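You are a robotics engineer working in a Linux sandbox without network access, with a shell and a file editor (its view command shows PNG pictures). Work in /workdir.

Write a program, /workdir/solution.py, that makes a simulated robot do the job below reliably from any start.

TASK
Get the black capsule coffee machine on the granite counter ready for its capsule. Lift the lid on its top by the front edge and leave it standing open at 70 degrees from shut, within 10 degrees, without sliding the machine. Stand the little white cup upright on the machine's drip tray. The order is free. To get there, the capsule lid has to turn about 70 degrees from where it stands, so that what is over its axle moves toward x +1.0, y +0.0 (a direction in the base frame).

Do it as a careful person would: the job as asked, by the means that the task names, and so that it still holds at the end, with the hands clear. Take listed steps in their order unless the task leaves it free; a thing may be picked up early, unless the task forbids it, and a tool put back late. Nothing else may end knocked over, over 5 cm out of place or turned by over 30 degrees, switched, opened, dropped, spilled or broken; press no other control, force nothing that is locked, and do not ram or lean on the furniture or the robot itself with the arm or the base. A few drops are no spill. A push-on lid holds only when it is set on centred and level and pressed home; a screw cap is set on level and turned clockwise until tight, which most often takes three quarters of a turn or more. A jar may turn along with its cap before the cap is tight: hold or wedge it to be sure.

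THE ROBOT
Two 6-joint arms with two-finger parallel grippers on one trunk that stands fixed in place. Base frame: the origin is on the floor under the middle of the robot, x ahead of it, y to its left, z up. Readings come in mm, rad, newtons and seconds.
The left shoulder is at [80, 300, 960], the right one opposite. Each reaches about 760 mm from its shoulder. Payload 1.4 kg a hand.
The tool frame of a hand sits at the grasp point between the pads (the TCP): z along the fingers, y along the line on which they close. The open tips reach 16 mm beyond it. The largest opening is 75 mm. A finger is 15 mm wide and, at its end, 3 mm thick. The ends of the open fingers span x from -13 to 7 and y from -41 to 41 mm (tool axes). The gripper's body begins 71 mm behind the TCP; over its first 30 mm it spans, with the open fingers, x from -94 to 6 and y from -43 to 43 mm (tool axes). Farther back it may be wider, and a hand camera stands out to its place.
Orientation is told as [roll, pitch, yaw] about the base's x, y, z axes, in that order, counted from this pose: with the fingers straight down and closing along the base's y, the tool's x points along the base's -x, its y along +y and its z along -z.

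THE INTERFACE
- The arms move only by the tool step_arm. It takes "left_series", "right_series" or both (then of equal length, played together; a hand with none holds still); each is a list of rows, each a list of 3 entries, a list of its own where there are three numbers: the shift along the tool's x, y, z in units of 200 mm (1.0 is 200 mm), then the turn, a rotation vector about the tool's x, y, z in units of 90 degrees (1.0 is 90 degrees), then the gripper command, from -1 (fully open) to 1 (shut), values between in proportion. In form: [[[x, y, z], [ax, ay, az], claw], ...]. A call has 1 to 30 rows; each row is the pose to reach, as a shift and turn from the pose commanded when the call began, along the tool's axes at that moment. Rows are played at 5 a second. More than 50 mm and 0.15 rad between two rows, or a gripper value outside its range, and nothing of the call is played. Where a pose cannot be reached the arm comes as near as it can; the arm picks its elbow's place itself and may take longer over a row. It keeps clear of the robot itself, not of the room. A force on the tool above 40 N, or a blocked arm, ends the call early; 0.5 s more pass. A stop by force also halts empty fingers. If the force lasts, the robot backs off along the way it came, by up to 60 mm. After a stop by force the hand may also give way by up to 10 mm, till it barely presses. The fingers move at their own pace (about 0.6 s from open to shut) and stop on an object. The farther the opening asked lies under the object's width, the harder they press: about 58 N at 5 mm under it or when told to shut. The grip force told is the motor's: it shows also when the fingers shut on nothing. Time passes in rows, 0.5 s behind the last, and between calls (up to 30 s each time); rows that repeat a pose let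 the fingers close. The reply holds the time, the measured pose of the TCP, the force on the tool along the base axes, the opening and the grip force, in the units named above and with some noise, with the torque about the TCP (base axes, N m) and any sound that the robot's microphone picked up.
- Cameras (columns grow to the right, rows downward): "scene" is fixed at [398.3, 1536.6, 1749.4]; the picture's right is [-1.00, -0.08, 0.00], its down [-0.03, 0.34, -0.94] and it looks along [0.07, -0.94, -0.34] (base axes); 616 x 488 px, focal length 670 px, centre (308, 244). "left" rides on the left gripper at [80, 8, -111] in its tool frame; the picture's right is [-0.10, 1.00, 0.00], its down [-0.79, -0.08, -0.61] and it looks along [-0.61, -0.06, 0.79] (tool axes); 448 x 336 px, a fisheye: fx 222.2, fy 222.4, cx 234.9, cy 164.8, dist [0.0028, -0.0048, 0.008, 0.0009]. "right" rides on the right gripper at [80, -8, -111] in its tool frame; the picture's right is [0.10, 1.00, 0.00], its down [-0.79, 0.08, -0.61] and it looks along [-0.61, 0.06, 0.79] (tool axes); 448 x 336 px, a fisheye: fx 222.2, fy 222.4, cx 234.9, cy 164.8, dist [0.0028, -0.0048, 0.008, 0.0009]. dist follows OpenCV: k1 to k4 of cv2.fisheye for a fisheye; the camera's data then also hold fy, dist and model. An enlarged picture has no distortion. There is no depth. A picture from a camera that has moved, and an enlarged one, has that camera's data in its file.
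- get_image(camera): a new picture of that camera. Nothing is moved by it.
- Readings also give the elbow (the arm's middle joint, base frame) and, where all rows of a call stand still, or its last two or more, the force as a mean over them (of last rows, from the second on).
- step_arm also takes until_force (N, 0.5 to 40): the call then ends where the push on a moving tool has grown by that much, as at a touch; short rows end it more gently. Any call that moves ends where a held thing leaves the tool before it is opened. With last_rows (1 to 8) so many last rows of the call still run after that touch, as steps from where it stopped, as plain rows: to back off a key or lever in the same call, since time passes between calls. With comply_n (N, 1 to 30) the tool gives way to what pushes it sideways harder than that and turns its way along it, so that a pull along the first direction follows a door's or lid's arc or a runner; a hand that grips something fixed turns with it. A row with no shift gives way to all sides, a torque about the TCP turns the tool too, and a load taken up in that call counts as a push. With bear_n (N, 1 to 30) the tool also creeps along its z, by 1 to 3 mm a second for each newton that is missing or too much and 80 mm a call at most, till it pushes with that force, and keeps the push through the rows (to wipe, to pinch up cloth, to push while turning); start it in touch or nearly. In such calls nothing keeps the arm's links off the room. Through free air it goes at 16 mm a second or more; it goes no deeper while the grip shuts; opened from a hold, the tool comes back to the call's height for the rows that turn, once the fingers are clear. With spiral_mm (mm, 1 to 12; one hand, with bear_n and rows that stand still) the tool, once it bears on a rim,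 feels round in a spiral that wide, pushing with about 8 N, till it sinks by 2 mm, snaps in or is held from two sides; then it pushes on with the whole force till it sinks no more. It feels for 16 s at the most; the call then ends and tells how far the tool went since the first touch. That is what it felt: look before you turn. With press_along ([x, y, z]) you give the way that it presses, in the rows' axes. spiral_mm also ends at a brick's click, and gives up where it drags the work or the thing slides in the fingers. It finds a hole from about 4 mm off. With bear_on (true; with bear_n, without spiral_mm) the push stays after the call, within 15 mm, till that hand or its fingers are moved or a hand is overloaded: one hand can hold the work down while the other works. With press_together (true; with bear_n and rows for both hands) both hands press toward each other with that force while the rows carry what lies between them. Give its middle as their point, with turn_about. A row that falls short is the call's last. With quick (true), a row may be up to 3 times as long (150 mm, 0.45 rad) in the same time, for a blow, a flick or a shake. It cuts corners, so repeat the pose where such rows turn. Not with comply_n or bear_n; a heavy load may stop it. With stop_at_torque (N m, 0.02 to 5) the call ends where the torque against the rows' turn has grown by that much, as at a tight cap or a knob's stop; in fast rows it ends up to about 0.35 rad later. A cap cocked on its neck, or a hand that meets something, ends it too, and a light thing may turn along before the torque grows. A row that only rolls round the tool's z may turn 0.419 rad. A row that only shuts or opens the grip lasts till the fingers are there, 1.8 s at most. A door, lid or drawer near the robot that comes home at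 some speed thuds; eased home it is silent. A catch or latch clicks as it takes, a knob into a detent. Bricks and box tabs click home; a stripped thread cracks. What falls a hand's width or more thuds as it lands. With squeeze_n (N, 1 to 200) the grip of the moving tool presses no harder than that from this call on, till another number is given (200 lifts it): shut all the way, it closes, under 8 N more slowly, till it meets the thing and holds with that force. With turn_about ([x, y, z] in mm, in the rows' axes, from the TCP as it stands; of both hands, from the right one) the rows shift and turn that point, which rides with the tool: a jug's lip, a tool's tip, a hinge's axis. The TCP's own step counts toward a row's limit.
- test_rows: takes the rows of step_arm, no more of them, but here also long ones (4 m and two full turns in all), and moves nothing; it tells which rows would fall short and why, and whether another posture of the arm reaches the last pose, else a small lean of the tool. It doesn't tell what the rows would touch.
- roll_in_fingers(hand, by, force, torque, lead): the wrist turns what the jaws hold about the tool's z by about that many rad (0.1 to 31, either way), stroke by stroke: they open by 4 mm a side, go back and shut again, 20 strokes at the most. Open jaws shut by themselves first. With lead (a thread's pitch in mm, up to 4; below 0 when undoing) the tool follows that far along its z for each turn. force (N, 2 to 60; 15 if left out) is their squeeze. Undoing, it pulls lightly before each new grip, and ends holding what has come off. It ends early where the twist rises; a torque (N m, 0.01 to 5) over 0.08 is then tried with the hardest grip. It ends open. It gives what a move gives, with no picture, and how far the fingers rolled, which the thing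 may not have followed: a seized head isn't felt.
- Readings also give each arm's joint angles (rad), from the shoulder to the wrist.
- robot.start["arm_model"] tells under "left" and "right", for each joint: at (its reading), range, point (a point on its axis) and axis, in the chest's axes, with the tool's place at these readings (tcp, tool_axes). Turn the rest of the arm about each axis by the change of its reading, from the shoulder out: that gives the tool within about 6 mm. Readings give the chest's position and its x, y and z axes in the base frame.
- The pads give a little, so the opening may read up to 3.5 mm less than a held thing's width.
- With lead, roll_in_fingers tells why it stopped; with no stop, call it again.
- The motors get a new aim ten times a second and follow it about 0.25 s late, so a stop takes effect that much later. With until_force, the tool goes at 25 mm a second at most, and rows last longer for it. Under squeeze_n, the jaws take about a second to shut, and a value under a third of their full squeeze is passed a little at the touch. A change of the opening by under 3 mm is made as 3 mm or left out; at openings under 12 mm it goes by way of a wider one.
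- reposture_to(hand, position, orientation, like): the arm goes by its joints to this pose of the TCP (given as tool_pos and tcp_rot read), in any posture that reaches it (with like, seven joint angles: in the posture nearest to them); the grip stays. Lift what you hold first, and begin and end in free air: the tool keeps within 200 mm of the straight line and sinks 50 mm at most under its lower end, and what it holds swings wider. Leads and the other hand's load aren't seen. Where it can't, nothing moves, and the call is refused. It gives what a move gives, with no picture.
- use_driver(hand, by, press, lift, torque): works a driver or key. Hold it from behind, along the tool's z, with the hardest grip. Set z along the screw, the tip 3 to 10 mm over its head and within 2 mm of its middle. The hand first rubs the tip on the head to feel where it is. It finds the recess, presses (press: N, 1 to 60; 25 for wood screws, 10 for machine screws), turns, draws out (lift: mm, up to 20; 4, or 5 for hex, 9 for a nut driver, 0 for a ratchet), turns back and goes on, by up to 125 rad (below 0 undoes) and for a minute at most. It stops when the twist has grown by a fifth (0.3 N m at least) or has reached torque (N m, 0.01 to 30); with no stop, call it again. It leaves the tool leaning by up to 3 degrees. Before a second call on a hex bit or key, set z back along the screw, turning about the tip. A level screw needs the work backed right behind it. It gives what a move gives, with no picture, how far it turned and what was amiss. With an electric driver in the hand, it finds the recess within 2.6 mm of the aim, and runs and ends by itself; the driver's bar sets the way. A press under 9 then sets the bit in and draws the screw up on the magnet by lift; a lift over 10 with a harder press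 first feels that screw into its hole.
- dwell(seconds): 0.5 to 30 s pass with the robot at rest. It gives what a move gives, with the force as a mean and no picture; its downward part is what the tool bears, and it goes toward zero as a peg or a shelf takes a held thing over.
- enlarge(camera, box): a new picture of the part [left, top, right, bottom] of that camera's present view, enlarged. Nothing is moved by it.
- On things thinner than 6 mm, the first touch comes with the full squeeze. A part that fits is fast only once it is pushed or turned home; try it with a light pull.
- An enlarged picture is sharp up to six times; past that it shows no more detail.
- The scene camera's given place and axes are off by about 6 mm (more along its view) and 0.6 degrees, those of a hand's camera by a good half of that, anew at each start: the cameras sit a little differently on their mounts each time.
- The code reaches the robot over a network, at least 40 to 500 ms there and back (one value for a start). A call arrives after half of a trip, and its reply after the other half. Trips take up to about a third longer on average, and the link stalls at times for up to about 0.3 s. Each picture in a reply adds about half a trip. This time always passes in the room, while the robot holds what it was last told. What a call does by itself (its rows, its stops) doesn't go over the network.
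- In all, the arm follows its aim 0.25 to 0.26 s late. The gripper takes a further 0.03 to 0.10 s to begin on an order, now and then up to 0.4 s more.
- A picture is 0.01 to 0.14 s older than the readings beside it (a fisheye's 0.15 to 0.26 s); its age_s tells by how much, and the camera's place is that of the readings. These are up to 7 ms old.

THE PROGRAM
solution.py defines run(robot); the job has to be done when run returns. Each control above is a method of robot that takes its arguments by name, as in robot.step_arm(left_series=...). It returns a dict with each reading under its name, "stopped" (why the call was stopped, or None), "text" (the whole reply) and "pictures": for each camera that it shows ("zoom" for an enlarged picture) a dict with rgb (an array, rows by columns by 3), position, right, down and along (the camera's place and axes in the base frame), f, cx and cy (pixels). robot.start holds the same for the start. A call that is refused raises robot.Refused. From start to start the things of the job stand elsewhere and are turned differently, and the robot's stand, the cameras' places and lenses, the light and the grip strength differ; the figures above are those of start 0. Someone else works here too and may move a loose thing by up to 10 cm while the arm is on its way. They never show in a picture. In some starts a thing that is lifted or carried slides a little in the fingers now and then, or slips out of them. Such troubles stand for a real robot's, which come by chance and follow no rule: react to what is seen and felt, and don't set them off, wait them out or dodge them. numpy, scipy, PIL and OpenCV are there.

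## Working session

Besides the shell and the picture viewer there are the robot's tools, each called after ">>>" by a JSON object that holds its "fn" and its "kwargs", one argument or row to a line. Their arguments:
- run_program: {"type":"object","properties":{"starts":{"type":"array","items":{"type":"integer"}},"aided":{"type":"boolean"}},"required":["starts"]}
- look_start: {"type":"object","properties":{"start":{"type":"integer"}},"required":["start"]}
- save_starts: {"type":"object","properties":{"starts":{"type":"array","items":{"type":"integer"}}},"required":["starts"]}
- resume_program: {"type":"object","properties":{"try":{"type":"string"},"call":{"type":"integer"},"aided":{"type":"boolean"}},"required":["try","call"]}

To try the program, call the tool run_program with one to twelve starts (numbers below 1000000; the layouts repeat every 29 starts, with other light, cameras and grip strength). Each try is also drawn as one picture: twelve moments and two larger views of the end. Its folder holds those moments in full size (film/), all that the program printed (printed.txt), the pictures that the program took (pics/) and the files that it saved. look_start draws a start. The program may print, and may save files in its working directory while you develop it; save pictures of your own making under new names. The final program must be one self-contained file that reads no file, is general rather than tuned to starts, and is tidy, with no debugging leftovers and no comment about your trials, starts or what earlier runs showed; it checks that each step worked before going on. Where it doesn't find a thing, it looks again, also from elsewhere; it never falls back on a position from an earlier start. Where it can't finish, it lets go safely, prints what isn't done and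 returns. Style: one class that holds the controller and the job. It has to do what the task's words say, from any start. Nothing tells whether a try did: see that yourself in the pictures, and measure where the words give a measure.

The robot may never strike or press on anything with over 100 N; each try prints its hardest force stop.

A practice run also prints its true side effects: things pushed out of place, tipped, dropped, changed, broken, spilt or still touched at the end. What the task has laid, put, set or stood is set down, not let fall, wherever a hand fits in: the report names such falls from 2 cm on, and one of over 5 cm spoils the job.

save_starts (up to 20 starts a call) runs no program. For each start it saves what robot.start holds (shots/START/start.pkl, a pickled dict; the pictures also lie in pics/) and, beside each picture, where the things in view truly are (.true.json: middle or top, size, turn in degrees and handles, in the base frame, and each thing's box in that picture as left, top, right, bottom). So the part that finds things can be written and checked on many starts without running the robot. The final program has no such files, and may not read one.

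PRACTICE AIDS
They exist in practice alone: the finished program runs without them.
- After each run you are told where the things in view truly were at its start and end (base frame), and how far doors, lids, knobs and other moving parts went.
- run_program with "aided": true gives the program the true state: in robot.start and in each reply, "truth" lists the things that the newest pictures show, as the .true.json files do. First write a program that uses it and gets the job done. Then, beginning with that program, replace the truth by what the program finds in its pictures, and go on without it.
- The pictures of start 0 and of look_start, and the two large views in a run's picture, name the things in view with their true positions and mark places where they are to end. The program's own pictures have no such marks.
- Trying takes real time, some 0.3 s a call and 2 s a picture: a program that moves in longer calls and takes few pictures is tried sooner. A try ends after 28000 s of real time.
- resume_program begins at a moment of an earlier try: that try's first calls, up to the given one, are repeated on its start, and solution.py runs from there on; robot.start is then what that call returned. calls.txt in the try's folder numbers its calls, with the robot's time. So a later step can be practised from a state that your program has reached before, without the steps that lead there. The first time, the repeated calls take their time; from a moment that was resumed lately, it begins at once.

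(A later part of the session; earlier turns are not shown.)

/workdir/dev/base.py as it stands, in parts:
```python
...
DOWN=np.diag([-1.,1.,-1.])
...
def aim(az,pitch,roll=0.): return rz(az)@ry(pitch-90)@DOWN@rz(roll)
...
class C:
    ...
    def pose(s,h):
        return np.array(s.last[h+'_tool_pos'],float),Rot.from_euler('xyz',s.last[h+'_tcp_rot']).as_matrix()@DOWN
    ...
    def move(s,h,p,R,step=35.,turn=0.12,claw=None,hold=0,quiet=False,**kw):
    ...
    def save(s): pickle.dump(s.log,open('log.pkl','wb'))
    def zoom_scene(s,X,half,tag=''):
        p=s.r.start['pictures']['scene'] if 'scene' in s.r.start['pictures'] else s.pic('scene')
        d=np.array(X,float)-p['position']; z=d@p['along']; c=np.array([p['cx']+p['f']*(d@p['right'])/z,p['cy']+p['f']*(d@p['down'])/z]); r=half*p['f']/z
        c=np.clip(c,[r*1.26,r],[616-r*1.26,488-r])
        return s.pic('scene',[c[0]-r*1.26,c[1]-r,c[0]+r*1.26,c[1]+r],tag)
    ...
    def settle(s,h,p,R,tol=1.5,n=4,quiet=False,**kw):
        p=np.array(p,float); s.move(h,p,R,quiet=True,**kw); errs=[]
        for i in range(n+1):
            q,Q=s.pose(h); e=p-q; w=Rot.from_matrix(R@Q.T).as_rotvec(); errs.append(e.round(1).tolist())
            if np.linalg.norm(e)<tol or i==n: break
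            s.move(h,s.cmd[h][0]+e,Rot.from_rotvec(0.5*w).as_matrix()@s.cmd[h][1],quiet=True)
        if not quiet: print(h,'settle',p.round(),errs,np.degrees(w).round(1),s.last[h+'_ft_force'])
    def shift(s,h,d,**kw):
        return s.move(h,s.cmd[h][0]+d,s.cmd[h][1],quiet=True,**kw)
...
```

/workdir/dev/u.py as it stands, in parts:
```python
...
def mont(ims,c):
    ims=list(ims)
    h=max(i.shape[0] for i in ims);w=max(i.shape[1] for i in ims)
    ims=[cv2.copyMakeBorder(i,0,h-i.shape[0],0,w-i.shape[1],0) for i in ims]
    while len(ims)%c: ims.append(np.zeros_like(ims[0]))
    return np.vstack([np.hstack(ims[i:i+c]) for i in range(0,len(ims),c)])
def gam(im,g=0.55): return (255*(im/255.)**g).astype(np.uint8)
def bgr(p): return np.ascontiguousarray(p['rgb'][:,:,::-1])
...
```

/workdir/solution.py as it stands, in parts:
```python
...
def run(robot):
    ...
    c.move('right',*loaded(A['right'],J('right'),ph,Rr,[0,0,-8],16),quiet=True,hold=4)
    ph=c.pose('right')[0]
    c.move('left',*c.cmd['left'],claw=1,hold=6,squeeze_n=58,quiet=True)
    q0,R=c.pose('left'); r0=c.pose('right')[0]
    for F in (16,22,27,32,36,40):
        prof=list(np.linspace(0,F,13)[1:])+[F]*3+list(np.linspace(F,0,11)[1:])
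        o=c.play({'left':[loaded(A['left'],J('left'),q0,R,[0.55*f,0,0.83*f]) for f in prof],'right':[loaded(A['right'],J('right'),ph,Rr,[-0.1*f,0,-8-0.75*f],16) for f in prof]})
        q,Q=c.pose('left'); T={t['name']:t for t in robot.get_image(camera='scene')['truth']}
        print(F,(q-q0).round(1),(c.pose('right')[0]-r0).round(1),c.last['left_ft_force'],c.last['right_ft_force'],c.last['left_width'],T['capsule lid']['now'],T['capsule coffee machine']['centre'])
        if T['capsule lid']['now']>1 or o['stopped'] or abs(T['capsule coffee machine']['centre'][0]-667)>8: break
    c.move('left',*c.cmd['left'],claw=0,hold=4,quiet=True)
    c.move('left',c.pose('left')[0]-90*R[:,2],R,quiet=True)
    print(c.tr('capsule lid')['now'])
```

```bash
cd /workdir
tail -4 runs/016_start4/calls.txt
cat > dev/e9.py <<'E'
def run(robot):
    c=C(robot); np.set_printoptions(suppress=True,linewidth=200)
    c.claw={'left':1.,'right':1.}
    def st():
        T={t['name']:t for t in robot.get_image(camera='scene')['truth']}; return T['capsule lid']['now'],T['capsule coffee machine']['centre']
    p,R=c.pose('right'); c.move('right',p+[-80,-80,60],R,quiet=True)
    R=aim(-10,10,0)
    c.move('left',[440,130,1250],R,quiet=True)
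    c.settle('left',[490,112,1142],R)
    c.zoom_scene([600,108,1170],110)
    c.settle('left',[548,108,1139],R)
    c.zoom_scene([600,108,1170],110)
    for i in range(12):
        c.shift('left',[1,0,7]); print(i,c.pose('left')[0].round(1),(c.cmd['left'][0]-c.pose('left')[0]).round(1),c.last['left_ft_force'],*st())
    c.zoom_scene([600,108,1170],110)
    c.save()
E
cat dev/base.py dev/kin.py dev/e9.py > solution.py
```

```text
33 62.7 s get_image
34 64.6 s step_arm
35 66.7 s step_arm
36 66.8 s get_image
```

>>> {"fn": "resume_program", "kwargs": {
  "try": "016_start4",
  "call": 36,
  "aided": true
}}

```text
start 4: the program ran to its end; ended at 92 s after 36 calls; force stops 0; side effects: none; picture: runs/017_start4/film.png
truly, at the start (base frame, mm): capsule lid middle [608.0, 100.0, 1139.0], turned to -0.0 degrees (shut 0.0, open 75.0); espresso cup middle [600.0, -51.0, 944.0], turned -58.0 degrees; coffee machine drip tray top [557.0, 100.0, 932.0], turned -90.0 degrees; detergent drawer middle [545.0, -315.0, 795.0], slid to 0.0 (shut 0.0, open 150.0); washer program dial middle [476.0, -492.0, 805.0], turned to -0.0 degrees (shut 0.0, open 310.0); mild roast capsule middle [670.0, -200.0, 928.0], turned 0.0 degrees; washer hot wash button middle [484.0, -602.0, 772.0], slid to -0.0 (shut 0.0, open 2.0); capsule coffee machine middle [667.0, 100.0, 1017.0], turned -90.0 degrees; washer fast spin button middle [484.0, -650.0, 772.0], slid to -0.0 (shut 0.0, open 2.0); utensil drawer middle [694.0, 25.0, 784.0], slid to 0.0 (shut 0.0, open 440.0); washer extra rinse button middle [484.0, -698.0, 772.0], slid to -0.0 (shut 0.0, open 2.0)
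truly, at the end (base frame, mm): capsule lid middle [602.0, 108.0, 1154.0], turned to 16.3 degrees (shut 0.0, open 75.0); espresso cup middle [612.0, -48.0, 944.0], turned -64.0 degrees; coffee machine drip tray top [546.0, 107.0, 932.0], turned -89.0 degrees; long coffee button middle [530.0, 71.0, 1102.0], slid to -0.0 (shut 0.0, open 2.0); espresso button middle [529.0, 143.0, 1102.0], slid to -0.0 (shut 0.0, open 2.0); capsule coffee machine middle [655.0, 109.0, 1017.0], turned -89.0 degrees; mild roast capsule middle [670.0, -200.0, 928.0], turned 0.0 degrees; water tank middle [768.0, 111.0, 1012.0], turned -89.0 degrees; utensil drawer middle [694.0, 25.0, 784.0], slid to 0.0 (shut 0.0, open 440.0); detergent drawer middle [545.0, -315.0, 795.0], slid to 0.0 (shut 0.0, open 150.0); coffee machine cord middle [851.0, 26.0, 941.0]; foil drawer middle [694.0, 25.0, 625.0], slid to 0.0 (shut 0.0, open 440.0); juicer speed dial middle [938.0, 98.0, 1020.0], turned to 0.0 degrees (shut 0.0, open 100.0)
truly, parts that move: capsule lid turns from 0 (shut) to 75 (open) degrees: -0 at the start, -0 to 16.4 on the way, 16.3 at the end; detergent drawer slides from 0 (shut) to 150 (open) mm: 0 at the start, 0 to 0 on the way, 0 at the end; washer program dial turns from 0 (shut) to 310 (open) degrees: -0 at the start, -0 to -0 on the way, -0 at the end; washer hot wash button slides from 0 (shut) to 2 (open) mm: -0 at the start, -0 to -0 on the way, -0 at the end; washer fast spin button slides from 0 (shut) to 2 (open) mm: -0 at the start, -0 to -0 on the way, -0 at the end; utensil drawer slides from 0 (shut) to 440 (open) mm: 0 at the start, 0 to 0 on the way, 0 at the end; washer extra rinse button slides from 0 (shut) to 2 (open) mm: -0 at the start, -0 to -0 on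 the way, -0 at the end; juicer speed dial turns from 0 (shut) to 100 (open) degrees: 0 at the start, 0 to 0 on the way, 0 at the end
left settle [ 490.  112. 1142.] [[1.7, -2.4, -2.3], [-0.5, -0.5, 0.7]] [-0.1 -0.  -0.1] [-0.6, -1.1, 2.9]
left settle [ 548.  108. 1139.] [[5.4, -1.9, 6.8], [-0.9, 0.2, -1.2], [-1.0, 0.2, -1.2], [-1.0, 0.1, -1.2], [-1.1, 0.1, -0.9]] [0.2 0.3 0.1] [1.0, -0.9, 3.4]
0 [ 548.8  108.  1141.4] [ 2.7 -1.4  7.8] [-4.0, 1.5, -3.3] 16.3 [655.0, 109.0, 1017.0]
1 [ 550.2  107.6 1154.4] [ 2.3 -1.   1.8] [-1.0, 0.9, -1.3] 16.3 [655.0, 109.0, 1017.0]
2 [ 550.9  107.7 1162. ] [ 2.6 -1.1  1.2] [-4.9, 1.5, -3.8] 16.3 [655.0, 109.0, 1017.0]
3 [ 551.9  107.1 1168.7] [ 2.6 -0.5  1.5] [-3.5, 1.5, -2.9] 16.3 [655.0, 109.0, 1017.0]
4 [ 553.   107.5 1176.1] [ 2.5 -0.9  1.1] [-4.4, 2.1, -2.9] 16.3 [655.0, 109.0, 1017.0]
5 [ 553.8  107.9 1183.1] [ 2.7 -1.3  1.1] [-4.5, 1.5, -3.4] 16.3 [655.0, 109.0, 1017.0]
6 [ 554.7  107.4 1189.6] [ 2.8 -0.8  1.6] [-6.9, 3.2, -6.1] 16.3 [655.0, 109.0, 1017.0]
7 [ 556.3  107.  1196.2] [ 2.2 -0.4  2. ] [-6.5, 3.4, -6.7] 16.3 [655.0, 109.0, 1017.0]
8 [ 557.6  107.6 1204.3] [ 1.9 -1.   0.9] [-5.1, 1.5, -3.2] 16.3 [655.0, 109.0, 1017.0]
9 [ 558.5  107.4 1210.8] [ 2.  -0.8  1.4] [-7.2, 3.5, -6.5] 16.3 [655.0, 109.0, 1017.0]
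10 [ 559.1  107.5 1218.6] [ 2.4 -0.9  0.6] [-4.2, 1.4, -4.6] 16.3 [655.0, 109.0, 1017.0]
11 [ 560.5  107.6 1225.5] [ 2.  -1.   0.7] [-2.1, 0.9, -2.7] 16.3 [655.0, 109.0, 1017.0]
```

```bash
cd /workdir; python3 - <<'E'
import sys; sys.path.insert(0,'dev')
from u import *
L=pickle.load(open('runs/017_start4/log.pkl','rb'))
cv2.imwrite('v/m2.png',mont([gam(bgr(p),0.5) for p in L],2))
E
```

```text
(no output)
```

View /workdir/v/m2.png

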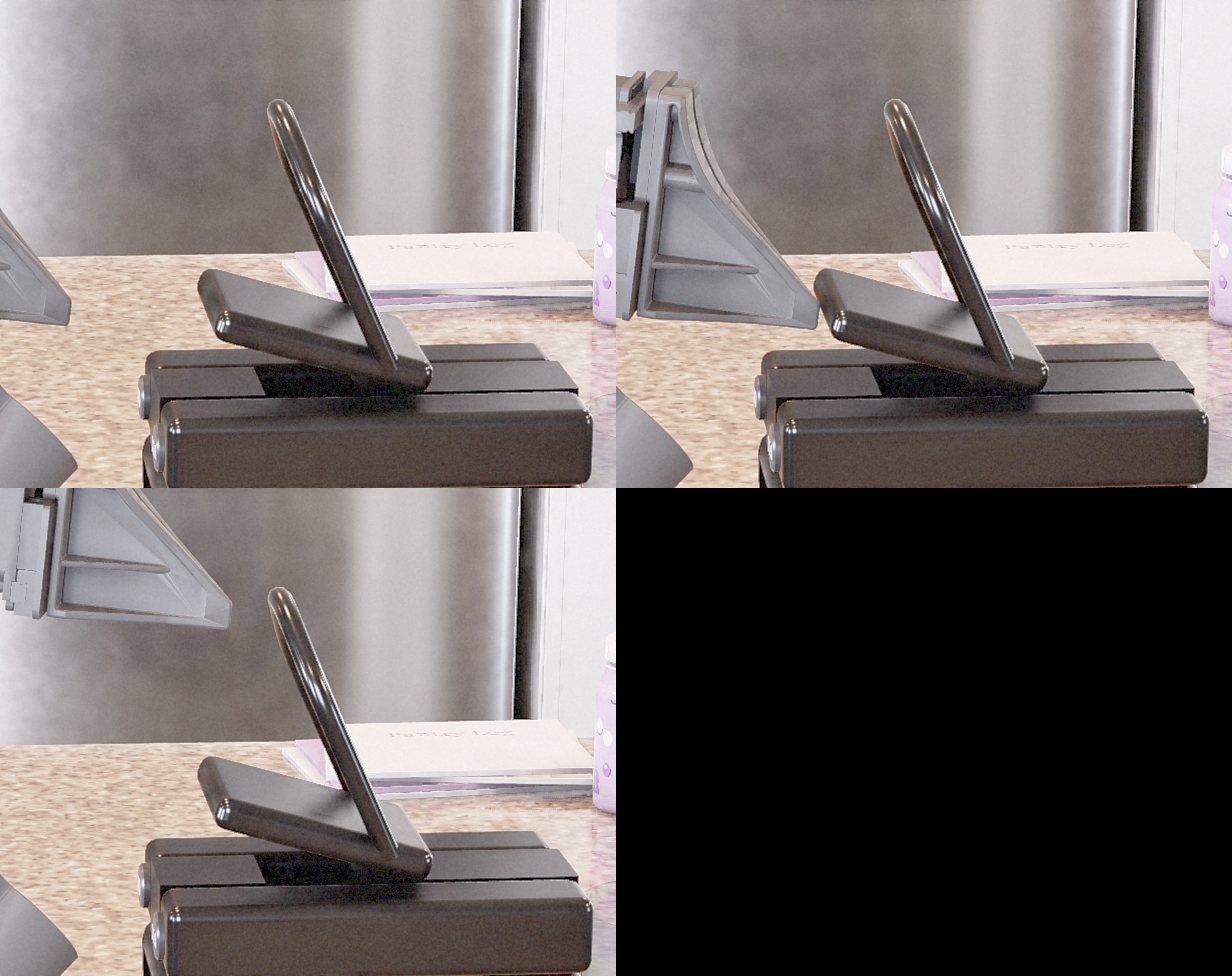

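```bash
cd /workdir; cat > dev/e9.py <<'E'
def run(robot):
    c=C(robot); np.set_printoptions(suppress=True,linewidth=200)
    c.claw={'left':1.,'right':1.}
    def st():
        T={t['name']:t for t in robot.get_image(camera='scene')['truth']}; return T['capsule lid']['now'],T['capsule coffee machine']['centre']
    p,R=c.pose('right'); c.move('right',p+[-80,-80,60],R,quiet=True)
    R=aim(-5,0,-90)
    c.move('left',[440,130,1250],R,quiet=True)
    c.settle('left',[490,108,1132],R)
    c.settle('left',[548,104,1130],R)
    c.zoom_scene([570,108,1150],60)
    c.settle('left',[566,104,1130],R)
    c.zoom_scene([570,108,1150],60)
    for i in range(12):
        c.shift('left',[1,0,7]); print(i,c.pose('left')[0].round(1),(c.cmd['left'][0]-c.pose('left')[0]).round(1),c.last['left_ft_force'],*st())
        if i==5: c.zoom_scene([570,108,1150],60)
    c.zoom_scene([570,108,1150],60)
    c.save()
E
cat dev/base.py dev/kin.py dev/e9.py > solution.py
```

```text
(no output)
```

>>> {"fn": "resume_program", "kwargs": {
  "try": "016_start4",
  "call": 36,
  "aided": true
}}

```text
start 4: the program ran to its end; ended at 93 s after 40 calls; force stops 0; side effects: none; picture: runs/018_start4/film.png
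truly, at the start (base frame, mm): capsule lid middle [608.0, 100.0, 1139.0], turned to -0.0 degrees (shut 0.0, open 75.0); espresso cup middle [600.0, -51.0, 944.0], turned -58.0 degrees; coffee machine drip tray top [557.0, 100.0, 932.0], turned -90.0 degrees; detergent drawer middle [545.0, -315.0, 795.0], slid to 0.0 (shut 0.0, open 150.0); washer program dial middle [476.0, -492.0, 805.0], turned to -0.0 degrees (shut 0.0, open 310.0); mild roast capsule middle [670.0, -200.0, 928.0], turned 0.0 degrees; washer hot wash button middle [484.0, -602.0, 772.0], slid to -0.0 (shut 0.0, open 2.0); capsule coffee machine middle [667.0, 100.0, 1017.0], turned -90.0 degrees; washer fast spin button middle [484.0, -650.0, 772.0], slid to -0.0 (shut 0.0, open 2.0); utensil drawer middle [694.0, 25.0, 784.0], slid to 0.0 (shut 0.0, open 440.0); washer extra rinse button middle [484.0, -698.0, 772.0], slid to -0.0 (shut 0.0, open 2.0)
truly, at the end (base frame, mm): capsule lid middle [625.0, 108.0, 1177.0], turned to 50.4 degrees (shut 0.0, open 75.0); espresso cup middle [612.0, -48.0, 944.0], turned -64.0 degrees; coffee machine drip tray top [546.0, 107.0, 932.0], turned -89.0 degrees; long coffee button middle [530.0, 71.0, 1102.0], slid to -0.0 (shut 0.0, open 2.0); espresso button middle [529.0, 143.0, 1102.0], slid to -0.0 (shut 0.0, open 2.0); capsule coffee machine middle [655.0, 109.0, 1017.0], turned -89.0 degrees; water tank middle [768.0, 111.0, 1012.0], turned -89.0 degrees; mild roast capsule middle [670.0, -200.0, 928.0], turned 0.0 degrees; utensil drawer middle [694.0, 25.0, 784.0], slid to 0.0 (shut 0.0, open 440.0); detergent drawer middle [545.0, -315.0, 795.0], slid to 0.0 (shut 0.0, open 150.0); coffee machine cord middle [851.0, 26.0, 941.0]; juicer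 speed dial middle [938.0, 98.0, 1020.0], turned to 0.0 degrees (shut 0.0, open 100.0); foil drawer middle [694.0, 25.0, 625.0], slid to 0.0 (shut 0.0, open 440.0); juicer locking arm middle [1010.0, 101.0, 1186.0], turned to 0.0 degrees (shut 0.0, open 70.0)
truly, parts that move: capsule lid turns from 0 (shut) to 75 (open) degrees: -0 at the start, -0 to 50.4 on the way, 50.4 at the end; detergent drawer slides from 0 (shut) to 150 (open) mm: 0 at the start, 0 to 0 on the way, 0 at the end; washer program dial turns from 0 (shut) to 310 (open) degrees: -0 at the start, -0 to -0 on the way, -0 at the end; washer hot wash button slides from 0 (shut) to 2 (open) mm: -0 at the start, -0 to -0 on the way, -0 at the end; washer fast spin button slides from 0 (shut) to 2 (open) mm: -0 at the start, -0 to -0 on the way, -0 at the end; utensil drawer slides from 0 (shut) to 440 (open) mm: 0 at the start, 0 to 0 on the way, 0 at the end; washer extra rinse button slides from 0 (shut) to 2 (open) mm: -0 at the start, -0 to -0 on the way, -0 at the end; long coffee button slides from 0 (shut) to 2 (open) mm: -0 at the start, -0 to -0 on the way, -0 at the end
left settle [ 490.  108. 1132.] [[0.9, -2.4, -2.1], [-0.7, -0.7, 1.4], [-0.2, 0.1, 1.4]] [-0.2 -0.1  0.1] [0.8, 0.1, 1.4]
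left settle [ 548.  104. 1130.] [[3.0, -2.8, 6.1], [-0.5, -1.4, -4.6], [-1.5, 0.8, -2.7], [0.0, 0.6, 1.4], [-0.2, 0.2, 1.5]] [-0.1  0.1  0.1] [0.0, 0.2, 0.2]
left settle [ 566.  104. 1130.] [[3.6, -1.7, 3.2], [-0.5, -0.4, 1.0]] [-0.2  0.   0. ] [-5.7, 1.5, -1.9]
0 [ 568.4  103.6 1130.6] [ 2.2 -1.3  9.6] [-3.3, 0.6, -2.8] 18.6 [655.0, 109.0, 1017.0]
1 [ 569.8  103.  1131.6] [ 1.8 -0.7 15.6] [-3.3, 1.4, -3.0] 19.5 [655.0, 109.0, 1017.0]
2 [ 571.1  102.6 1133.5] [ 1.5 -0.3 20.7] [-2.6, 0.1, -3.8] 20.6 [655.0, 109.0, 1017.0]
3 [ 572.7  102.5 1136.3] [ 0.9 -0.2 24.9] [-3.2, -0.4, -3.4] 22.7 [655.0, 109.0, 1017.0]
4 [ 574.2  102.5 1140.5] [ 0.4 -0.2 27.7] [-2.7, -0.2, -4.2] 25.5 [655.0, 109.0, 1017.0]
5 [ 575.8  102.4 1144.6] [-0.2 -0.1 30.6] [-2.9, 0.1, -4.2] 28.7 [655.0, 109.0, 1017.0]
6 [ 577.4  102.2 1152.6] [-0.8  0.1 29.6] [-0.8, -0.8, -3.4] 34.0 [655.0, 109.0, 1017.0]
7 [ 578.8  102.  1161.1] [-1.2  0.3 28.1] [-1.5, -0.8, -4.7] 39.2 [655.0, 109.0, 1017.0]
8 [ 580.2  101.9 1170.5] [-1.6  0.4 25.7] [-1.8, -1.0, -3.3] 44.2 [655.0, 109.0, 1017.0]
9 [ 581.7  102.1 1181. ] [-2.1  0.2 22.2] [-1.9, 0.0, -3.6] 49.0 [655.0, 109.0, 1017.0]
10 [ 582.7  101.9 1193. ] [-2.1  0.4 17.2] [-3.9, 1.7, -3.4] 50.4 [655.0, 109.0, 1017.0]
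11 [ 583.   101.8 1205.7] [-1.4  0.5 11.5] [1.4, -1.3, -2.5] 50.4 [655.0, 109.0, 1017.0]
```

```bash
cd /workdir
cat > dev/e10.py <<'E'
def run(robot):
    c=C(robot); np.set_printoptions(suppress=True,linewidth=200)
    c.claw={'left':1.,'right':-1.}
    T={t['name']:t for t in robot.start['truth']}
    y0=T['capsule coffee machine']['centre'][1]
    def st():
        T={t['name']:t for t in robot.get_image(camera='scene')['truth']}; return T['capsule lid']['now'],T['capsule coffee machine']['centre']
    p,R=c.pose('left'); c.move('left',[min(p[0],370),p[1],1000],DOWN,quiet=True)
    R=aim(-5,0,-90)
    c.move('left',[420,y0+60,1170],aim(-10,45),quiet=True)
    c.settle('left',[490,y0,1192],R)
    c.settle('left',[578,y0-4,1192],R)
    c.zoom_scene([570,y0,1190],70)
    for i in range(10):
        c.shift('left',[0.5,0,10]); print(i,c.pose('left')[0].round(1),(c.cmd['left'][0]-c.pose('left')[0]).round(1),c.last['left_ft_force'],*st())
        if i==5: c.zoom_scene([570,y0,1190],70)
    c.zoom_scene([570,y0,1190],70)
    c.save()
E
cat dev/base.py dev/kin.py dev/e10.py > solution.py
```

```text
(no output)
```

>>> {"fn": "run_program", "kwargs": {
  "starts": [4],
  "aided": true
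}}

```text
start 4: the program ran to its end; ended at 24 s after 32 calls; force stops 0; side effects: espresso lid is still touched; picture: runs/019_start4/film.png
truly, at the start (base frame, mm): capsule lid middle [608.0, 100.0, 1139.0], turned to -0.0 degrees (shut 0.0, open 75.0); espresso cup middle [600.0, -51.0, 944.0], turned -58.0 degrees; coffee machine drip tray top [557.0, 100.0, 932.0], turned -90.0 degrees; detergent drawer middle [545.0, -315.0, 795.0], slid to 0.0 (shut 0.0, open 150.0); washer program dial middle [476.0, -492.0, 805.0], turned to -0.0 degrees (shut 0.0, open 310.0); mild roast capsule middle [670.0, -200.0, 928.0], turned 0.0 degrees; washer hot wash button middle [484.0, -602.0, 772.0], slid to -0.0 (shut 0.0, open 2.0); capsule coffee machine middle [667.0, 100.0, 1017.0], turned -90.0 degrees; washer fast spin button middle [484.0, -650.0, 772.0], slid to -0.0 (shut 0.0, open 2.0); utensil drawer middle [694.0, 25.0, 784.0], slid to 0.0 (shut 0.0, open 440.0); washer extra rinse button middle [484.0, -698.0, 772.0], slid to -0.0 (shut 0.0, open 2.0)
truly, at the end (base frame, mm): capsule lid middle [612.0, 96.0, 1142.0], turned to 0.1 degrees (shut 0.0, open 75.0); espresso cup middle [600.0, -51.0, 944.0], turned -58.0 degrees; coffee machine drip tray top [558.0, 95.0, 936.0], turned -89.0 degrees; long coffee button middle [546.0, 59.0, 1106.0], slid to -0.0 (shut 0.0, open 2.0); detergent drawer middle [545.0, -315.0, 795.0], slid to 0.0 (shut 0.0, open 150.0); capsule coffee machine middle [669.0, 97.0, 1020.0], turned -89.0 degrees; washer program dial middle [476.0, -492.0, 805.0], turned to -0.0 degrees (shut 0.0, open 310.0); mild roast capsule middle [670.0, -200.0, 928.0], turned 0.0 degrees; water tank middle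 [782.0, 99.0, 1013.0], turned -89.0 degrees; washer hot wash button middle [484.0, -602.0, 772.0], slid to -0.0 (shut 0.0, open 2.0); washer fast spin button middle [484.0, -650.0, 772.0], slid to -0.0 (shut 0.0, open 2.0); coffee machine cord middle [855.0, 20.0, 948.0]; juicer speed dial middle [938.0, 98.0, 1020.0], turned to 0.0 degrees (shut 0.0, open 100.0); washer extra rinse button middle [484.0, -698.0, 772.0], slid to -0.0 (shut 0.0, open 2.0); juicer locking arm middle [1010.0, 101.0, 1186.0], turned to 0.0 degrees (shut 0.0, open 70.0); utensil drawer middle [694.0, 25.0, 784.0], slid to 0.0 (shut 0.0, open 440.0)
truly, parts that move: capsule lid turns from 0 (shut) to 75 (open) degrees: -0 at the start, -0 to 0.1 on the way, 0.1 at the end; detergent drawer slides from 0 (shut) to 150 (open) mm: 0 at the start, 0 to 0 on the way, 0 at the end; washer program dial turns from 0 (shut) to 310 (open) degrees: -0 at the start, -0 to -0 on the way, -0 at the end; washer hot wash button slides from 0 (shut) to 2 (open) mm: -0 at the start, -0 to -0 on the way, -0 at the end; washer fast spin button slides from 0 (shut) to 2 (open) mm: -0 at the start, -0 to -0 on the way, -0 at the end; utensil drawer slides from 0 (shut) to 440 (open) mm: 0 at the start, 0 to 0 on the way, 0 at the end; washer extra rinse button slides from 0 (shut) to 2 (open) mm: -0 at the start, -0 to -0 on the way, -0 at the end; juicer speed dial turns from 0 (shut) to 100 (open) degrees: 0 at the start, 0 to 0 on the way, 0 at the end
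left settle [ 490.  100. 1192.] [[1.7, -1.3, -3.3], [-0.3, 0.0, 0.0]] [-0.3  0.3  0. ] [-1.5, 1.9, 1.6]
left settle [ 578.   96. 1192.] [[4.0, -0.8, 3.5], [-1.1, 0.8, -0.8], [-1.3, 0.1, -1.2], [-1.2, 0.3, -1.2], [-0.9, 0.4, 0.4]] [0.  0.1 0.1] [2.6, -0.9, 1.5]
0 [ 579.3   95.9 1191.9] [-0.4  0.5 10.4] [-2.3, 0.4, -3.0] -0.0 [667.0, 100.0, 1017.0]
1 [ 579.4   94.9 1193.7] [ 0.   1.5 18.6] [-4.4, 1.7, -5.6] 0.0 [667.0, 100.0, 1017.0]
2 [ 579.7   95.4 1193.7] [ 0.2  1.  28.6] [-6.7, 1.9, -5.7] 0.0 [667.0, 100.0, 1017.0]
3 [ 579.2   95.9 1194. ] [ 1.2  0.5 38.3] [-9.9, 4.2, -8.1] 0.0 [667.0, 100.0, 1017.0]
4 [ 578.6   95.9 1194.3] [ 2.3  0.5 48. ] [-10.4, 4.1, -7.2] 0.1 [667.0, 100.0, 1017.0]
5 [ 578.1   95.8 1194.7] [ 3.3  0.6 57.6] [-11.9, 5.1, -10.7] 0.1 [667.0, 99.0, 1017.0]
6 [ 578.3   96.2 1195.1] [ 3.6  0.2 67.2] [-16.8, 6.2, -13.2] 0.1 [667.0, 99.0, 1018.0]
7 [ 579.6   95.7 1196.3] [ 2.8  0.7 76. ] [-15.4, 5.3, -12.3] 0.1 [668.0, 99.0, 1018.0]
8 [ 580.7   94.9 1198. ] [ 2.2  1.5 84.3] [-11.6, 4.7, -11.2] 0.1 [668.0, 98.0, 1019.0]
9 [ 581.7   94.3 1200.1] [ 1.7  2.1 92.2] [-11.5, 2.9, -12.3] 0.1 [669.0, 97.0, 1020.0]
```

```bash
cd /workdir
cat > dev/e11.py <<'E'
def run(robot):
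    c=C(robot); np.set_printoptions(suppress=True,linewidth=200)
    T={t['name']:t for t in robot.start['truth']}
    y0=T['capsule coffee machine']['centre'][1]
    def st():
        T={t['name']:t for t in robot.get_image(camera='scene')['truth']}; return T['capsule lid']['now'],T['capsule coffee machine']['centre']
    p,R=c.pose('left'); c.move('left',[min(p[0],370),p[1],1000],DOWN,quiet=True)
    R=aim(0,22,-90); w=36
    loc=np.array([-3,-(w/2+3)*np.sign(R[2,1]),16]); off=R@loc
    c.move('left',[420,y0+60,1170],aim(-10,45),claw=1-2*w/75,quiet=True)
    c.settle('left',np.array([500,y0,1145])-off,R)
    c.settle('left',np.array([555,y0,1130])-off,R)
    def rep(tag):
        q,Q=c.pose('left'); print(tag,(q+Q@loc).round(1),'cmd',(c.cmd['left'][0]+c.cmd['left'][1]@loc).round(1),round(-np.degrees(np.arcsin(Q[2,2])),1),c.last['left_ft_force'],c.last['left_width'],*st())
    c.zoom_scene([560,y0,1128],25)
    for i in range(4): c.shift('left',[0,0,-7]); rep('down')
    c.zoom_scene([560,y0,1128],25)
    for i in range(6):
        c.shift('left',[3,0,0]); rep('fwd')
    c.zoom_scene([560,y0,1128],25)
    c.save()
E
cat dev/base.py dev/kin.py dev/e11.py > solution.py
```

```text
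(no output)
```

>>> {"fn": "run_program", "kwargs": {
  "starts": [1],
  "aided": true
}}

```text
start 1: the program ran to its end; ended at 27 s after 29 calls; force stops 0; side effects: espresso is still touched; espresso lid is still touched; picture: runs/020_start1/film.png
truly, at the start (base frame, mm): capsule lid middle [608.0, 100.0, 1139.0], turned to -0.0 degrees (shut 0.0, open 75.0); espresso cup middle [536.0, -39.0, 944.0], turned -93.0 degrees; coffee machine drip tray top [557.0, 100.0, 932.0], turned -90.0 degrees; detergent drawer middle [545.0, -315.0, 795.0], slid to 0.0 (shut 0.0, open 150.0); washer program dial middle [476.0, -492.0, 805.0], turned to -0.0 degrees (shut 0.0, open 310.0); washer hot wash button middle [484.0, -602.0, 772.0], slid to -0.0 (shut 0.0, open 2.0); capsule coffee machine middle [667.0, 100.0, 1017.0], turned -90.0 degrees; washer fast spin button middle [484.0, -650.0, 772.0], slid to -0.0 (shut 0.0, open 2.0); utensil drawer middle [694.0, 25.0, 784.0], slid to 0.0 (shut 0.0, open 440.0); washer extra rinse button middle [484.0, -698.0, 772.0], slid to -0.0 (shut 0.0, open 2.0); water tank middle [780.0, 100.0, 1012.0], turned -90.0 degrees
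truly, at the end (base frame, mm): capsule lid middle [609.0, 100.0, 1139.0], turned to -0.0 degrees (shut 0.0, open 75.0); espresso cup middle [536.0, -39.0, 944.0], turned -93.0 degrees; coffee machine drip tray top [558.0, 100.0, 932.0], turned -90.0 degrees; capsule coffee machine middle [668.0, 100.0, 1017.0], turned -90.0 degrees; detergent drawer middle [545.0, -315.0, 795.0], slid to 0.0 (shut 0.0, open 150.0); washer program dial middle [476.0, -492.0, 805.0], turned to -0.0 degrees (shut 0.0, open 310.0); water tank middle [781.0, 100.0, 1012.0], turned -90.0 degrees; washer hot wash button middle [484.0, -602.0, 772.0], slid to -0.0 (shut 0.0, open 2.0); coffee machine cord middle [854.0, 21.0, 948.0]; washer fast spin button middle [484.0, -650.0, 772.0], slid to -0.0 (shut 0.0, open 2.0); utensil drawer middle [694.0, 25.0, 784.0], slid to 0.0 (shut 0.0, open 440.0); juicer speed dial middle [938.0, 98.0, 1020.0], turned to 0.0 degrees (shut 0.0, open 100.0); washer extra rinse button middle [484.0, -698.0, 772.0], slid to -0.0 (shut 0.0, open 2.0)
truly, parts that move: capsule lid turns from 0 (shut) to 75 (open) degrees: -0 at the start, -0 to -0 on the way, -0 at the end; detergent drawer slides from 0 (shut) to 150 (open) mm: 0 at the start, 0 to 0 on the way, 0 at the end; washer program dial turns from 0 (shut) to 310 (open) degrees: -0 at the start, -0 to -0 on the way, -0 at the end; washer hot wash button slides from 0 (shut) to 2 (open) mm: -0 at the start, -0 to -0 on the way, -0 at the end; washer fast spin button slides from 0 (shut) to 2 (open) mm: -0 at the start, -0 to -0 on the way, -0 at the end; utensil drawer slides from 0 (shut) to 440 (open) mm: 0 at the start, 0 to 0 on the way, 0 at the end; washer extra rinse button slides from 0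 (shut) to 2 (open) mm: -0 at the start, -0 to -0 on the way, -0 at the end; juicer speed dial turns from 0 (shut) to 100 (open) degrees: 0 at the start, 0 to 0 on the way, 0 at the end
left settle [ 493.   97. 1170.] [[0.8, -1.8, -4.9], [-0.3, 0.3, 0.8]] [0.  0.1 0.1] [-2.5, 2.7, -2.4]
left settle [ 548.   97. 1155.] [[3.5, 0.1, 1.4], [-0.4, 0.1, -0.1]] [ 0.1 -0.2 -0.2] [-3.9, 1.0, -2.5]
down [ 556.8   99.3 1132.1] cmd [ 558.6  100.1 1124.4] 21.4 [1.5, -2.6, 3.7] 36.0 -0.0 [667.0, 100.0, 1017.0]
down [ 556.7   99.3 1122.5] cmd [ 558.6  100.1 1117.4] 21.7 [-0.9, -0.6, 2.1] 36.0 -0.0 [667.0, 100.0, 1017.0]
down [ 558.6   98.3 1120.6] cmd [ 558.6  100.1 1110.4] 20.9 [2.1, -1.3, 2.6] 36.0 -0.0 [667.0, 100.0, 1017.0]
down [ 561.1   97.4 1120.6] cmd [ 558.6  100.1 1103.4] 19.7 [5.2, -3.3, 4.7] 35.9 -0.0 [667.0, 100.0, 1017.0]
fwd [ 561.4   97.4 1120.2] cmd [ 561.6  100.1 1103.4] 19.8 [-5.4, 1.0, -0.1] 35.9 -0.0 [667.0, 100.0, 1017.0]
fwd [ 561.8   95.8 1120. ] cmd [ 564.6  100.1 1103.4] 19.9 [-6.1, 1.3, -0.5] 35.9 -0.0 [667.0, 100.0, 1017.0]
fwd [ 562.2   92.9 1120.2] cmd [ 567.6  100.1 1103.4] 20.1 [-9.1, 2.1, -1.1] 36.0 -0.0 [667.0, 100.0, 1017.0]
fwd [ 562.2   90.5 1120.1] cmd [ 570.6  100.1 1103.4] 20.4 [-9.4, 1.8, -0.7] 36.0 -0.0 [667.0, 100.0, 1017.0]
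fwd [ 562.4   88.  1120.1] cmd [ 573.6  100.1 1103.4] 20.7 [-12.1, 2.5, 0.3] 36.1 -0.0 [667.0, 100.0, 1017.0]
fwd [ 564.    85.4 1119.9] cmd [ 576.6  100.1 1103.4] 20.9 [-11.8, 2.2, -1.0] 36.1 -0.0 [668.0, 100.0, 1017.0]
```

```bash
cd /workdir; cat > dev/z.py <<'E'
import sys; sys.path.insert(0,'/workdir/dev')
from u import *
d=sorted(glob.glob('/workdir/runs/*'))[-1] if len(sys.argv)<2 or sys.argv[1]=='-' else '/workdir/runs/'+sys.argv[1]
L=pickle.load(open(d+'/log.pkl','rb'))
s=float(sys.argv[2]) if len(sys.argv)>2 else 1.
c=int(sys.argv[3]) if len(sys.argv)>3 else 2
if len(sys.argv)>4: L=[L[int(i)] for i in sys.argv[4].split(',')]
cv2.imwrite('/workdir/v/m2.png',mont([cv2.resize(gam(bgr(p),0.5),None,fx=s,fy=s,interpolation=cv2.INTER_AREA) for p in L],c)); print(d,len(L))
E
python3 dev/z.py - 1 2
```

```text
/workdir/runs/020_start1 3
```

View /workdir/v/m2.png

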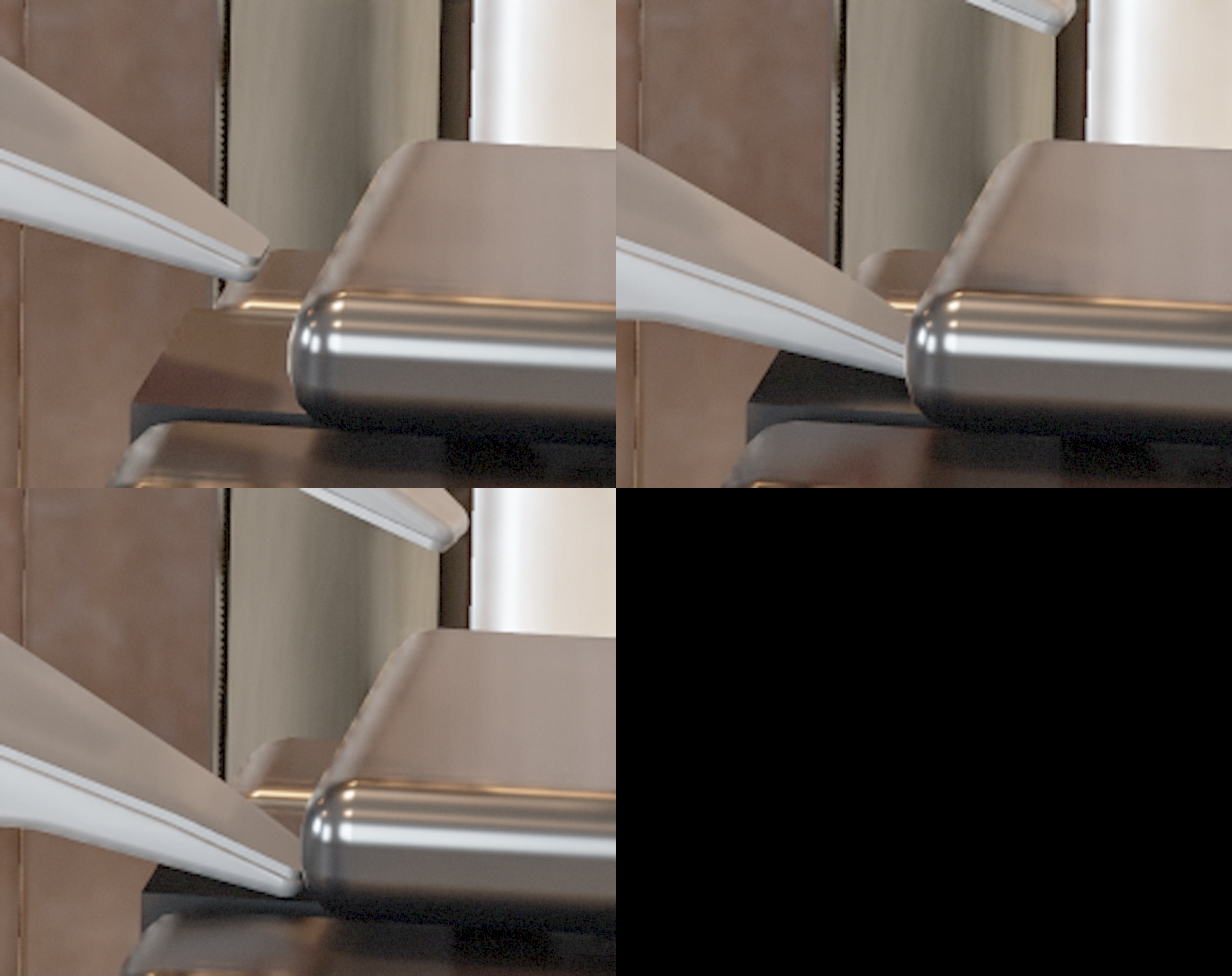

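```bash
cd /workdir
cat > dev/e12.py <<'E'
def run(robot):
    c=C(robot); np.set_printoptions(suppress=True,linewidth=200)
    T={t['name']:t for t in robot.start['truth']}
    y0=T['capsule coffee machine']['centre'][1]
    def st():
        T={t['name']:t for t in robot.get_image(camera='scene')['truth']}; return T['capsule lid']['now'],T['capsule coffee machine']['centre']
    p,R=c.pose('left'); c.move('left',[min(p[0],370),p[1],1000],DOWN,quiet=True)
    R=aim(0,33,-90); w=52
    loc=lambda w: np.array([-3,-(w/2+3)*np.sign(R[2,1]),16]); off=R@loc(w)
    c.move('left',[420,y0+60,1170],aim(-10,45),claw=1-2*w/75,quiet=True)
    c.settle('left',np.array([500,y0-4,1145])-off,R)
    c.settle('left',np.array([555,y0-4,1130])-off,R)
    def rep(tag):
        q,Q=c.pose('left'); l=loc(c.last['left_width']); print(tag,(q+Q@l).round(1),'cmd',(c.cmd['left'][0]+c.cmd['left'][1]@l).round(1),round(-np.degrees(np.arcsin(Q[2,2])),1),c.last['left_ft_force'],c.last['left_width'],c.last['left_gripper_force'],*st())
    for i in range(2): c.shift('left',[0,0,-14]); rep('down')
    for i in range(2):
        c.shift('left',[3,0,0]); rep('fwd')
    c.zoom_scene([570,y0,1175],70)
    for w in (58,63,68,75):
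        c.move('left',*c.cmd['left'],claw=1-2*w/75,hold=4,quiet=True); rep('open %d'%w)
    c.zoom_scene([570,y0,1175],70)
    c.save()
E
cat dev/base.py dev/kin.py dev/e12.py > solution.py
```

```text
(no output)
```

>>> {"fn": "run_program", "kwargs": {
  "starts": [1],
  "aided": true
}}

```text
start 1: the program ran to its end; ended at 31 s after 28 calls; force stops 0; side effects: espresso is still touched; espresso lid is still touched; picture: runs/021_start1/film.png
truly, at the start (base frame, mm): capsule lid middle [608.0, 100.0, 1139.0], turned to -0.0 degrees (shut 0.0, open 75.0); espresso cup middle [536.0, -39.0, 944.0], turned -93.0 degrees; coffee machine drip tray top [557.0, 100.0, 932.0], turned -90.0 degrees; detergent drawer middle [545.0, -315.0, 795.0], slid to 0.0 (shut 0.0, open 150.0); washer program dial middle [476.0, -492.0, 805.0], turned to -0.0 degrees (shut 0.0, open 310.0); washer hot wash button middle [484.0, -602.0, 772.0], slid to -0.0 (shut 0.0, open 2.0); capsule coffee machine middle [667.0, 100.0, 1017.0], turned -90.0 degrees; washer fast spin button middle [484.0, -650.0, 772.0], slid to -0.0 (shut 0.0, open 2.0); utensil drawer middle [694.0, 25.0, 784.0], slid to 0.0 (shut 0.0, open 440.0); washer extra rinse button middle [484.0, -698.0, 772.0], slid to -0.0 (shut 0.0, open 2.0); water tank middle [780.0, 100.0, 1012.0], turned -90.0 degrees
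truly, at the end (base frame, mm): capsule lid middle [608.0, 100.0, 1139.0], turned to 0.1 degrees (shut 0.0, open 75.0); espresso cup middle [536.0, -39.0, 944.0], turned -93.0 degrees; coffee machine drip tray top [557.0, 100.0, 932.0], turned -90.0 degrees; detergent drawer middle [545.0, -315.0, 795.0], slid to 0.0 (shut 0.0, open 150.0); capsule coffee machine middle [667.0, 100.0, 1017.0], turned -90.0 degrees; washer program dial middle [476.0, -492.0, 805.0], turned to -0.0 degrees (shut 0.0, open 310.0); water tank middle [780.0, 100.0, 1012.0], turned -90.0 degrees; washer hot wash button middle [484.0, -602.0, 772.0], slid to -0.0 (shut 0.0, open 2.0); coffee machine cord middle [854.0, 21.0, 949.0]; washer fast spin button middle [484.0, -650.0, 772.0], slid to -0.0 (shut 0.0, open 2.0); juicer speed dial middle [938.0, 98.0, 1020.0], turned to 0.0 degrees (shut 0.0, open 100.0); utensil drawer middle [694.0, 25.0, 784.0], slid to 0.0 (shut 0.0, open 440.0); washer extra rinse button middle [484.0, -698.0, 772.0], slid to -0.0 (shut 0.0, open 2.0)
truly, parts that move: capsule lid turns from 0 (shut) to 75 (open) degrees: -0 at the start, -0 to 0.1 on the way, 0.1 at the end; detergent drawer slides from 0 (shut) to 150 (open) mm: 0 at the start, 0 to 0 on the way, 0 at the end; washer program dial turns from 0 (shut) to 310 (open) degrees: -0 at the start, -0 to -0 on the way, -0 at the end; washer hot wash button slides from 0 (shut) to 2 (open) mm: -0 at the start, -0 to -0 on the way, -0 at the end; washer fast spin button slides from 0 (shut) to 2 (open) mm: -0 at the start, -0 to -0 on the way, -0 at the end; utensil drawer slides from 0 (shut) to 440 (open) mm: 0 at the start, 0 to 0 on the way, 0 at the end; washer extra rinse button slides from 0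 (shut) to 2 (open) mm: -0 at the start, -0 to -0 on the way, -0 at the end; juicer speed dial turns from 0 (shut) to 100 (open) degrees: 0 at the start, 0 to 0 on the way, 0 at the end
left settle [ 502.   93. 1178.] [[0.8, -1.7, -2.1], [0.7, -1.0, -3.0], [-0.1, 0.7, 0.2]] [-0.1  0.1  0.1] [1.2, -0.3, 2.8]
left settle [ 557.   93. 1163.] [[4.1, -0.6, 1.8], [-2.5, 0.9, -3.9], [-2.4, 0.9, 0.5], [-1.7, 0.7, 4.5], [-0.3, 0.1, 5.9]] [-0.3 -0.9 -0. ] [-1.6, -0.6, -2.8]
down [ 554.8   96.5 1120.9] cmd [ 552.6   98.  1119. ] 32.9 [-1.2, -0.4, -0.4] 52.0 0.0 -0.0 [667.0, 100.0, 1017.0]
down [ 554.9   95.8 1120.4] cmd [ 552.6   98.  1105.1] 30.9 [-0.8, -0.3, 2.8] 51.9 0.2 -0.0 [667.0, 100.0, 1017.0]
fwd [ 555.1   96.3 1120.1] cmd [ 555.6   98.  1105.1] 30.9 [-4.3, 1.6, -0.5] 51.9 0.1 -0.0 [667.0, 100.0, 1017.0]
fwd [ 556.    96.1 1119.9] cmd [ 558.6   98.  1105.1] 30.9 [-6.1, 2.7, -2.6] 51.9 0.2 -0.0 [667.0, 100.0, 1017.0]
open 58 [ 557.1   96.9 1120. ] cmd [ 557.    98.  1102.6] 30.3 [-4.5, 0.5, -0.5] 57.9 0.1 -0.0 [667.0, 100.0, 1017.0]
open 63 [ 557.2   96.6 1119.9] cmd [ 555.7   98.  1100.5] 29.9 [-3.2, 1.4, 0.9] 62.8 0.0 -0.0 [667.0, 100.0, 1017.0]
open 68 [ 557.2   96.8 1119.8] cmd [ 554.4   98.  1098.5] 29.5 [-1.6, 0.3, 1.9] 67.6 0.0 -0.0 [667.0, 100.0, 1017.0]
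open 75 [ 556.7   96.8 1119.5] cmd [ 552.9   98.  1096.2] 29.2 [-4.8, 1.3, 0.4] 72.9 0.1 0.1 [667.0, 100.0, 1017.0]
```

```bash
cd /workdir; python3 dev/z.py - 1 2
```

```text
/workdir/runs/021_start1 2
```

View /workdir/v/m2.png

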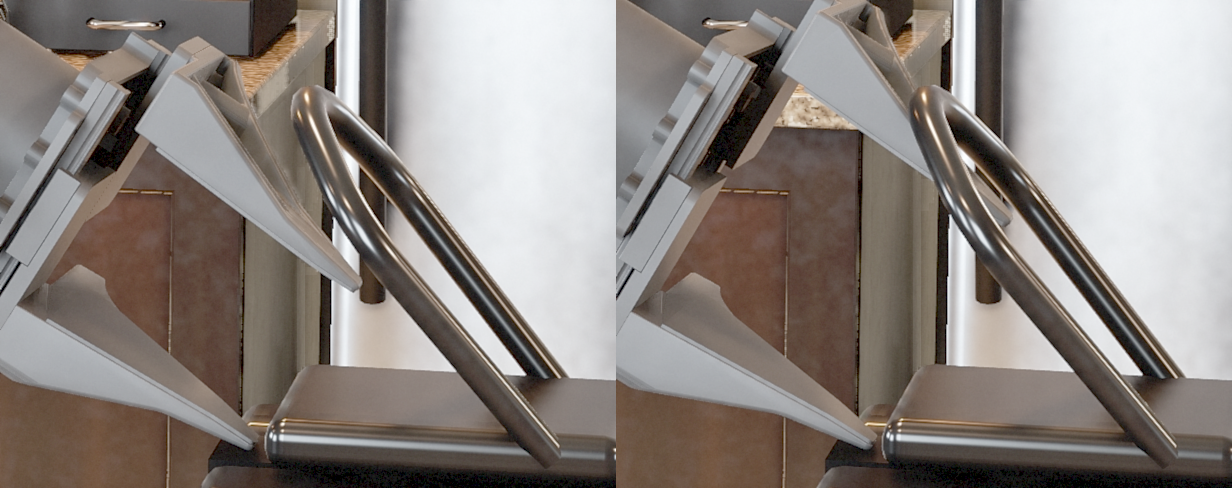

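```bash
cd /workdir; sed -i -e 's/R=aim(0,33,-90); w=52/R=aim(0,39,-90); w=45/' -e 's/for w in (58,63,68,75):/for w in (54,58,62,66,70,75):/' -e 's/np.array(\[555,y0-4,1130\])/np.array([557,y0-4,1130])/' dev/e12.py
cat dev/base.py dev/kin.py dev/e12.py > solution.py
```

```text
(no output)
```

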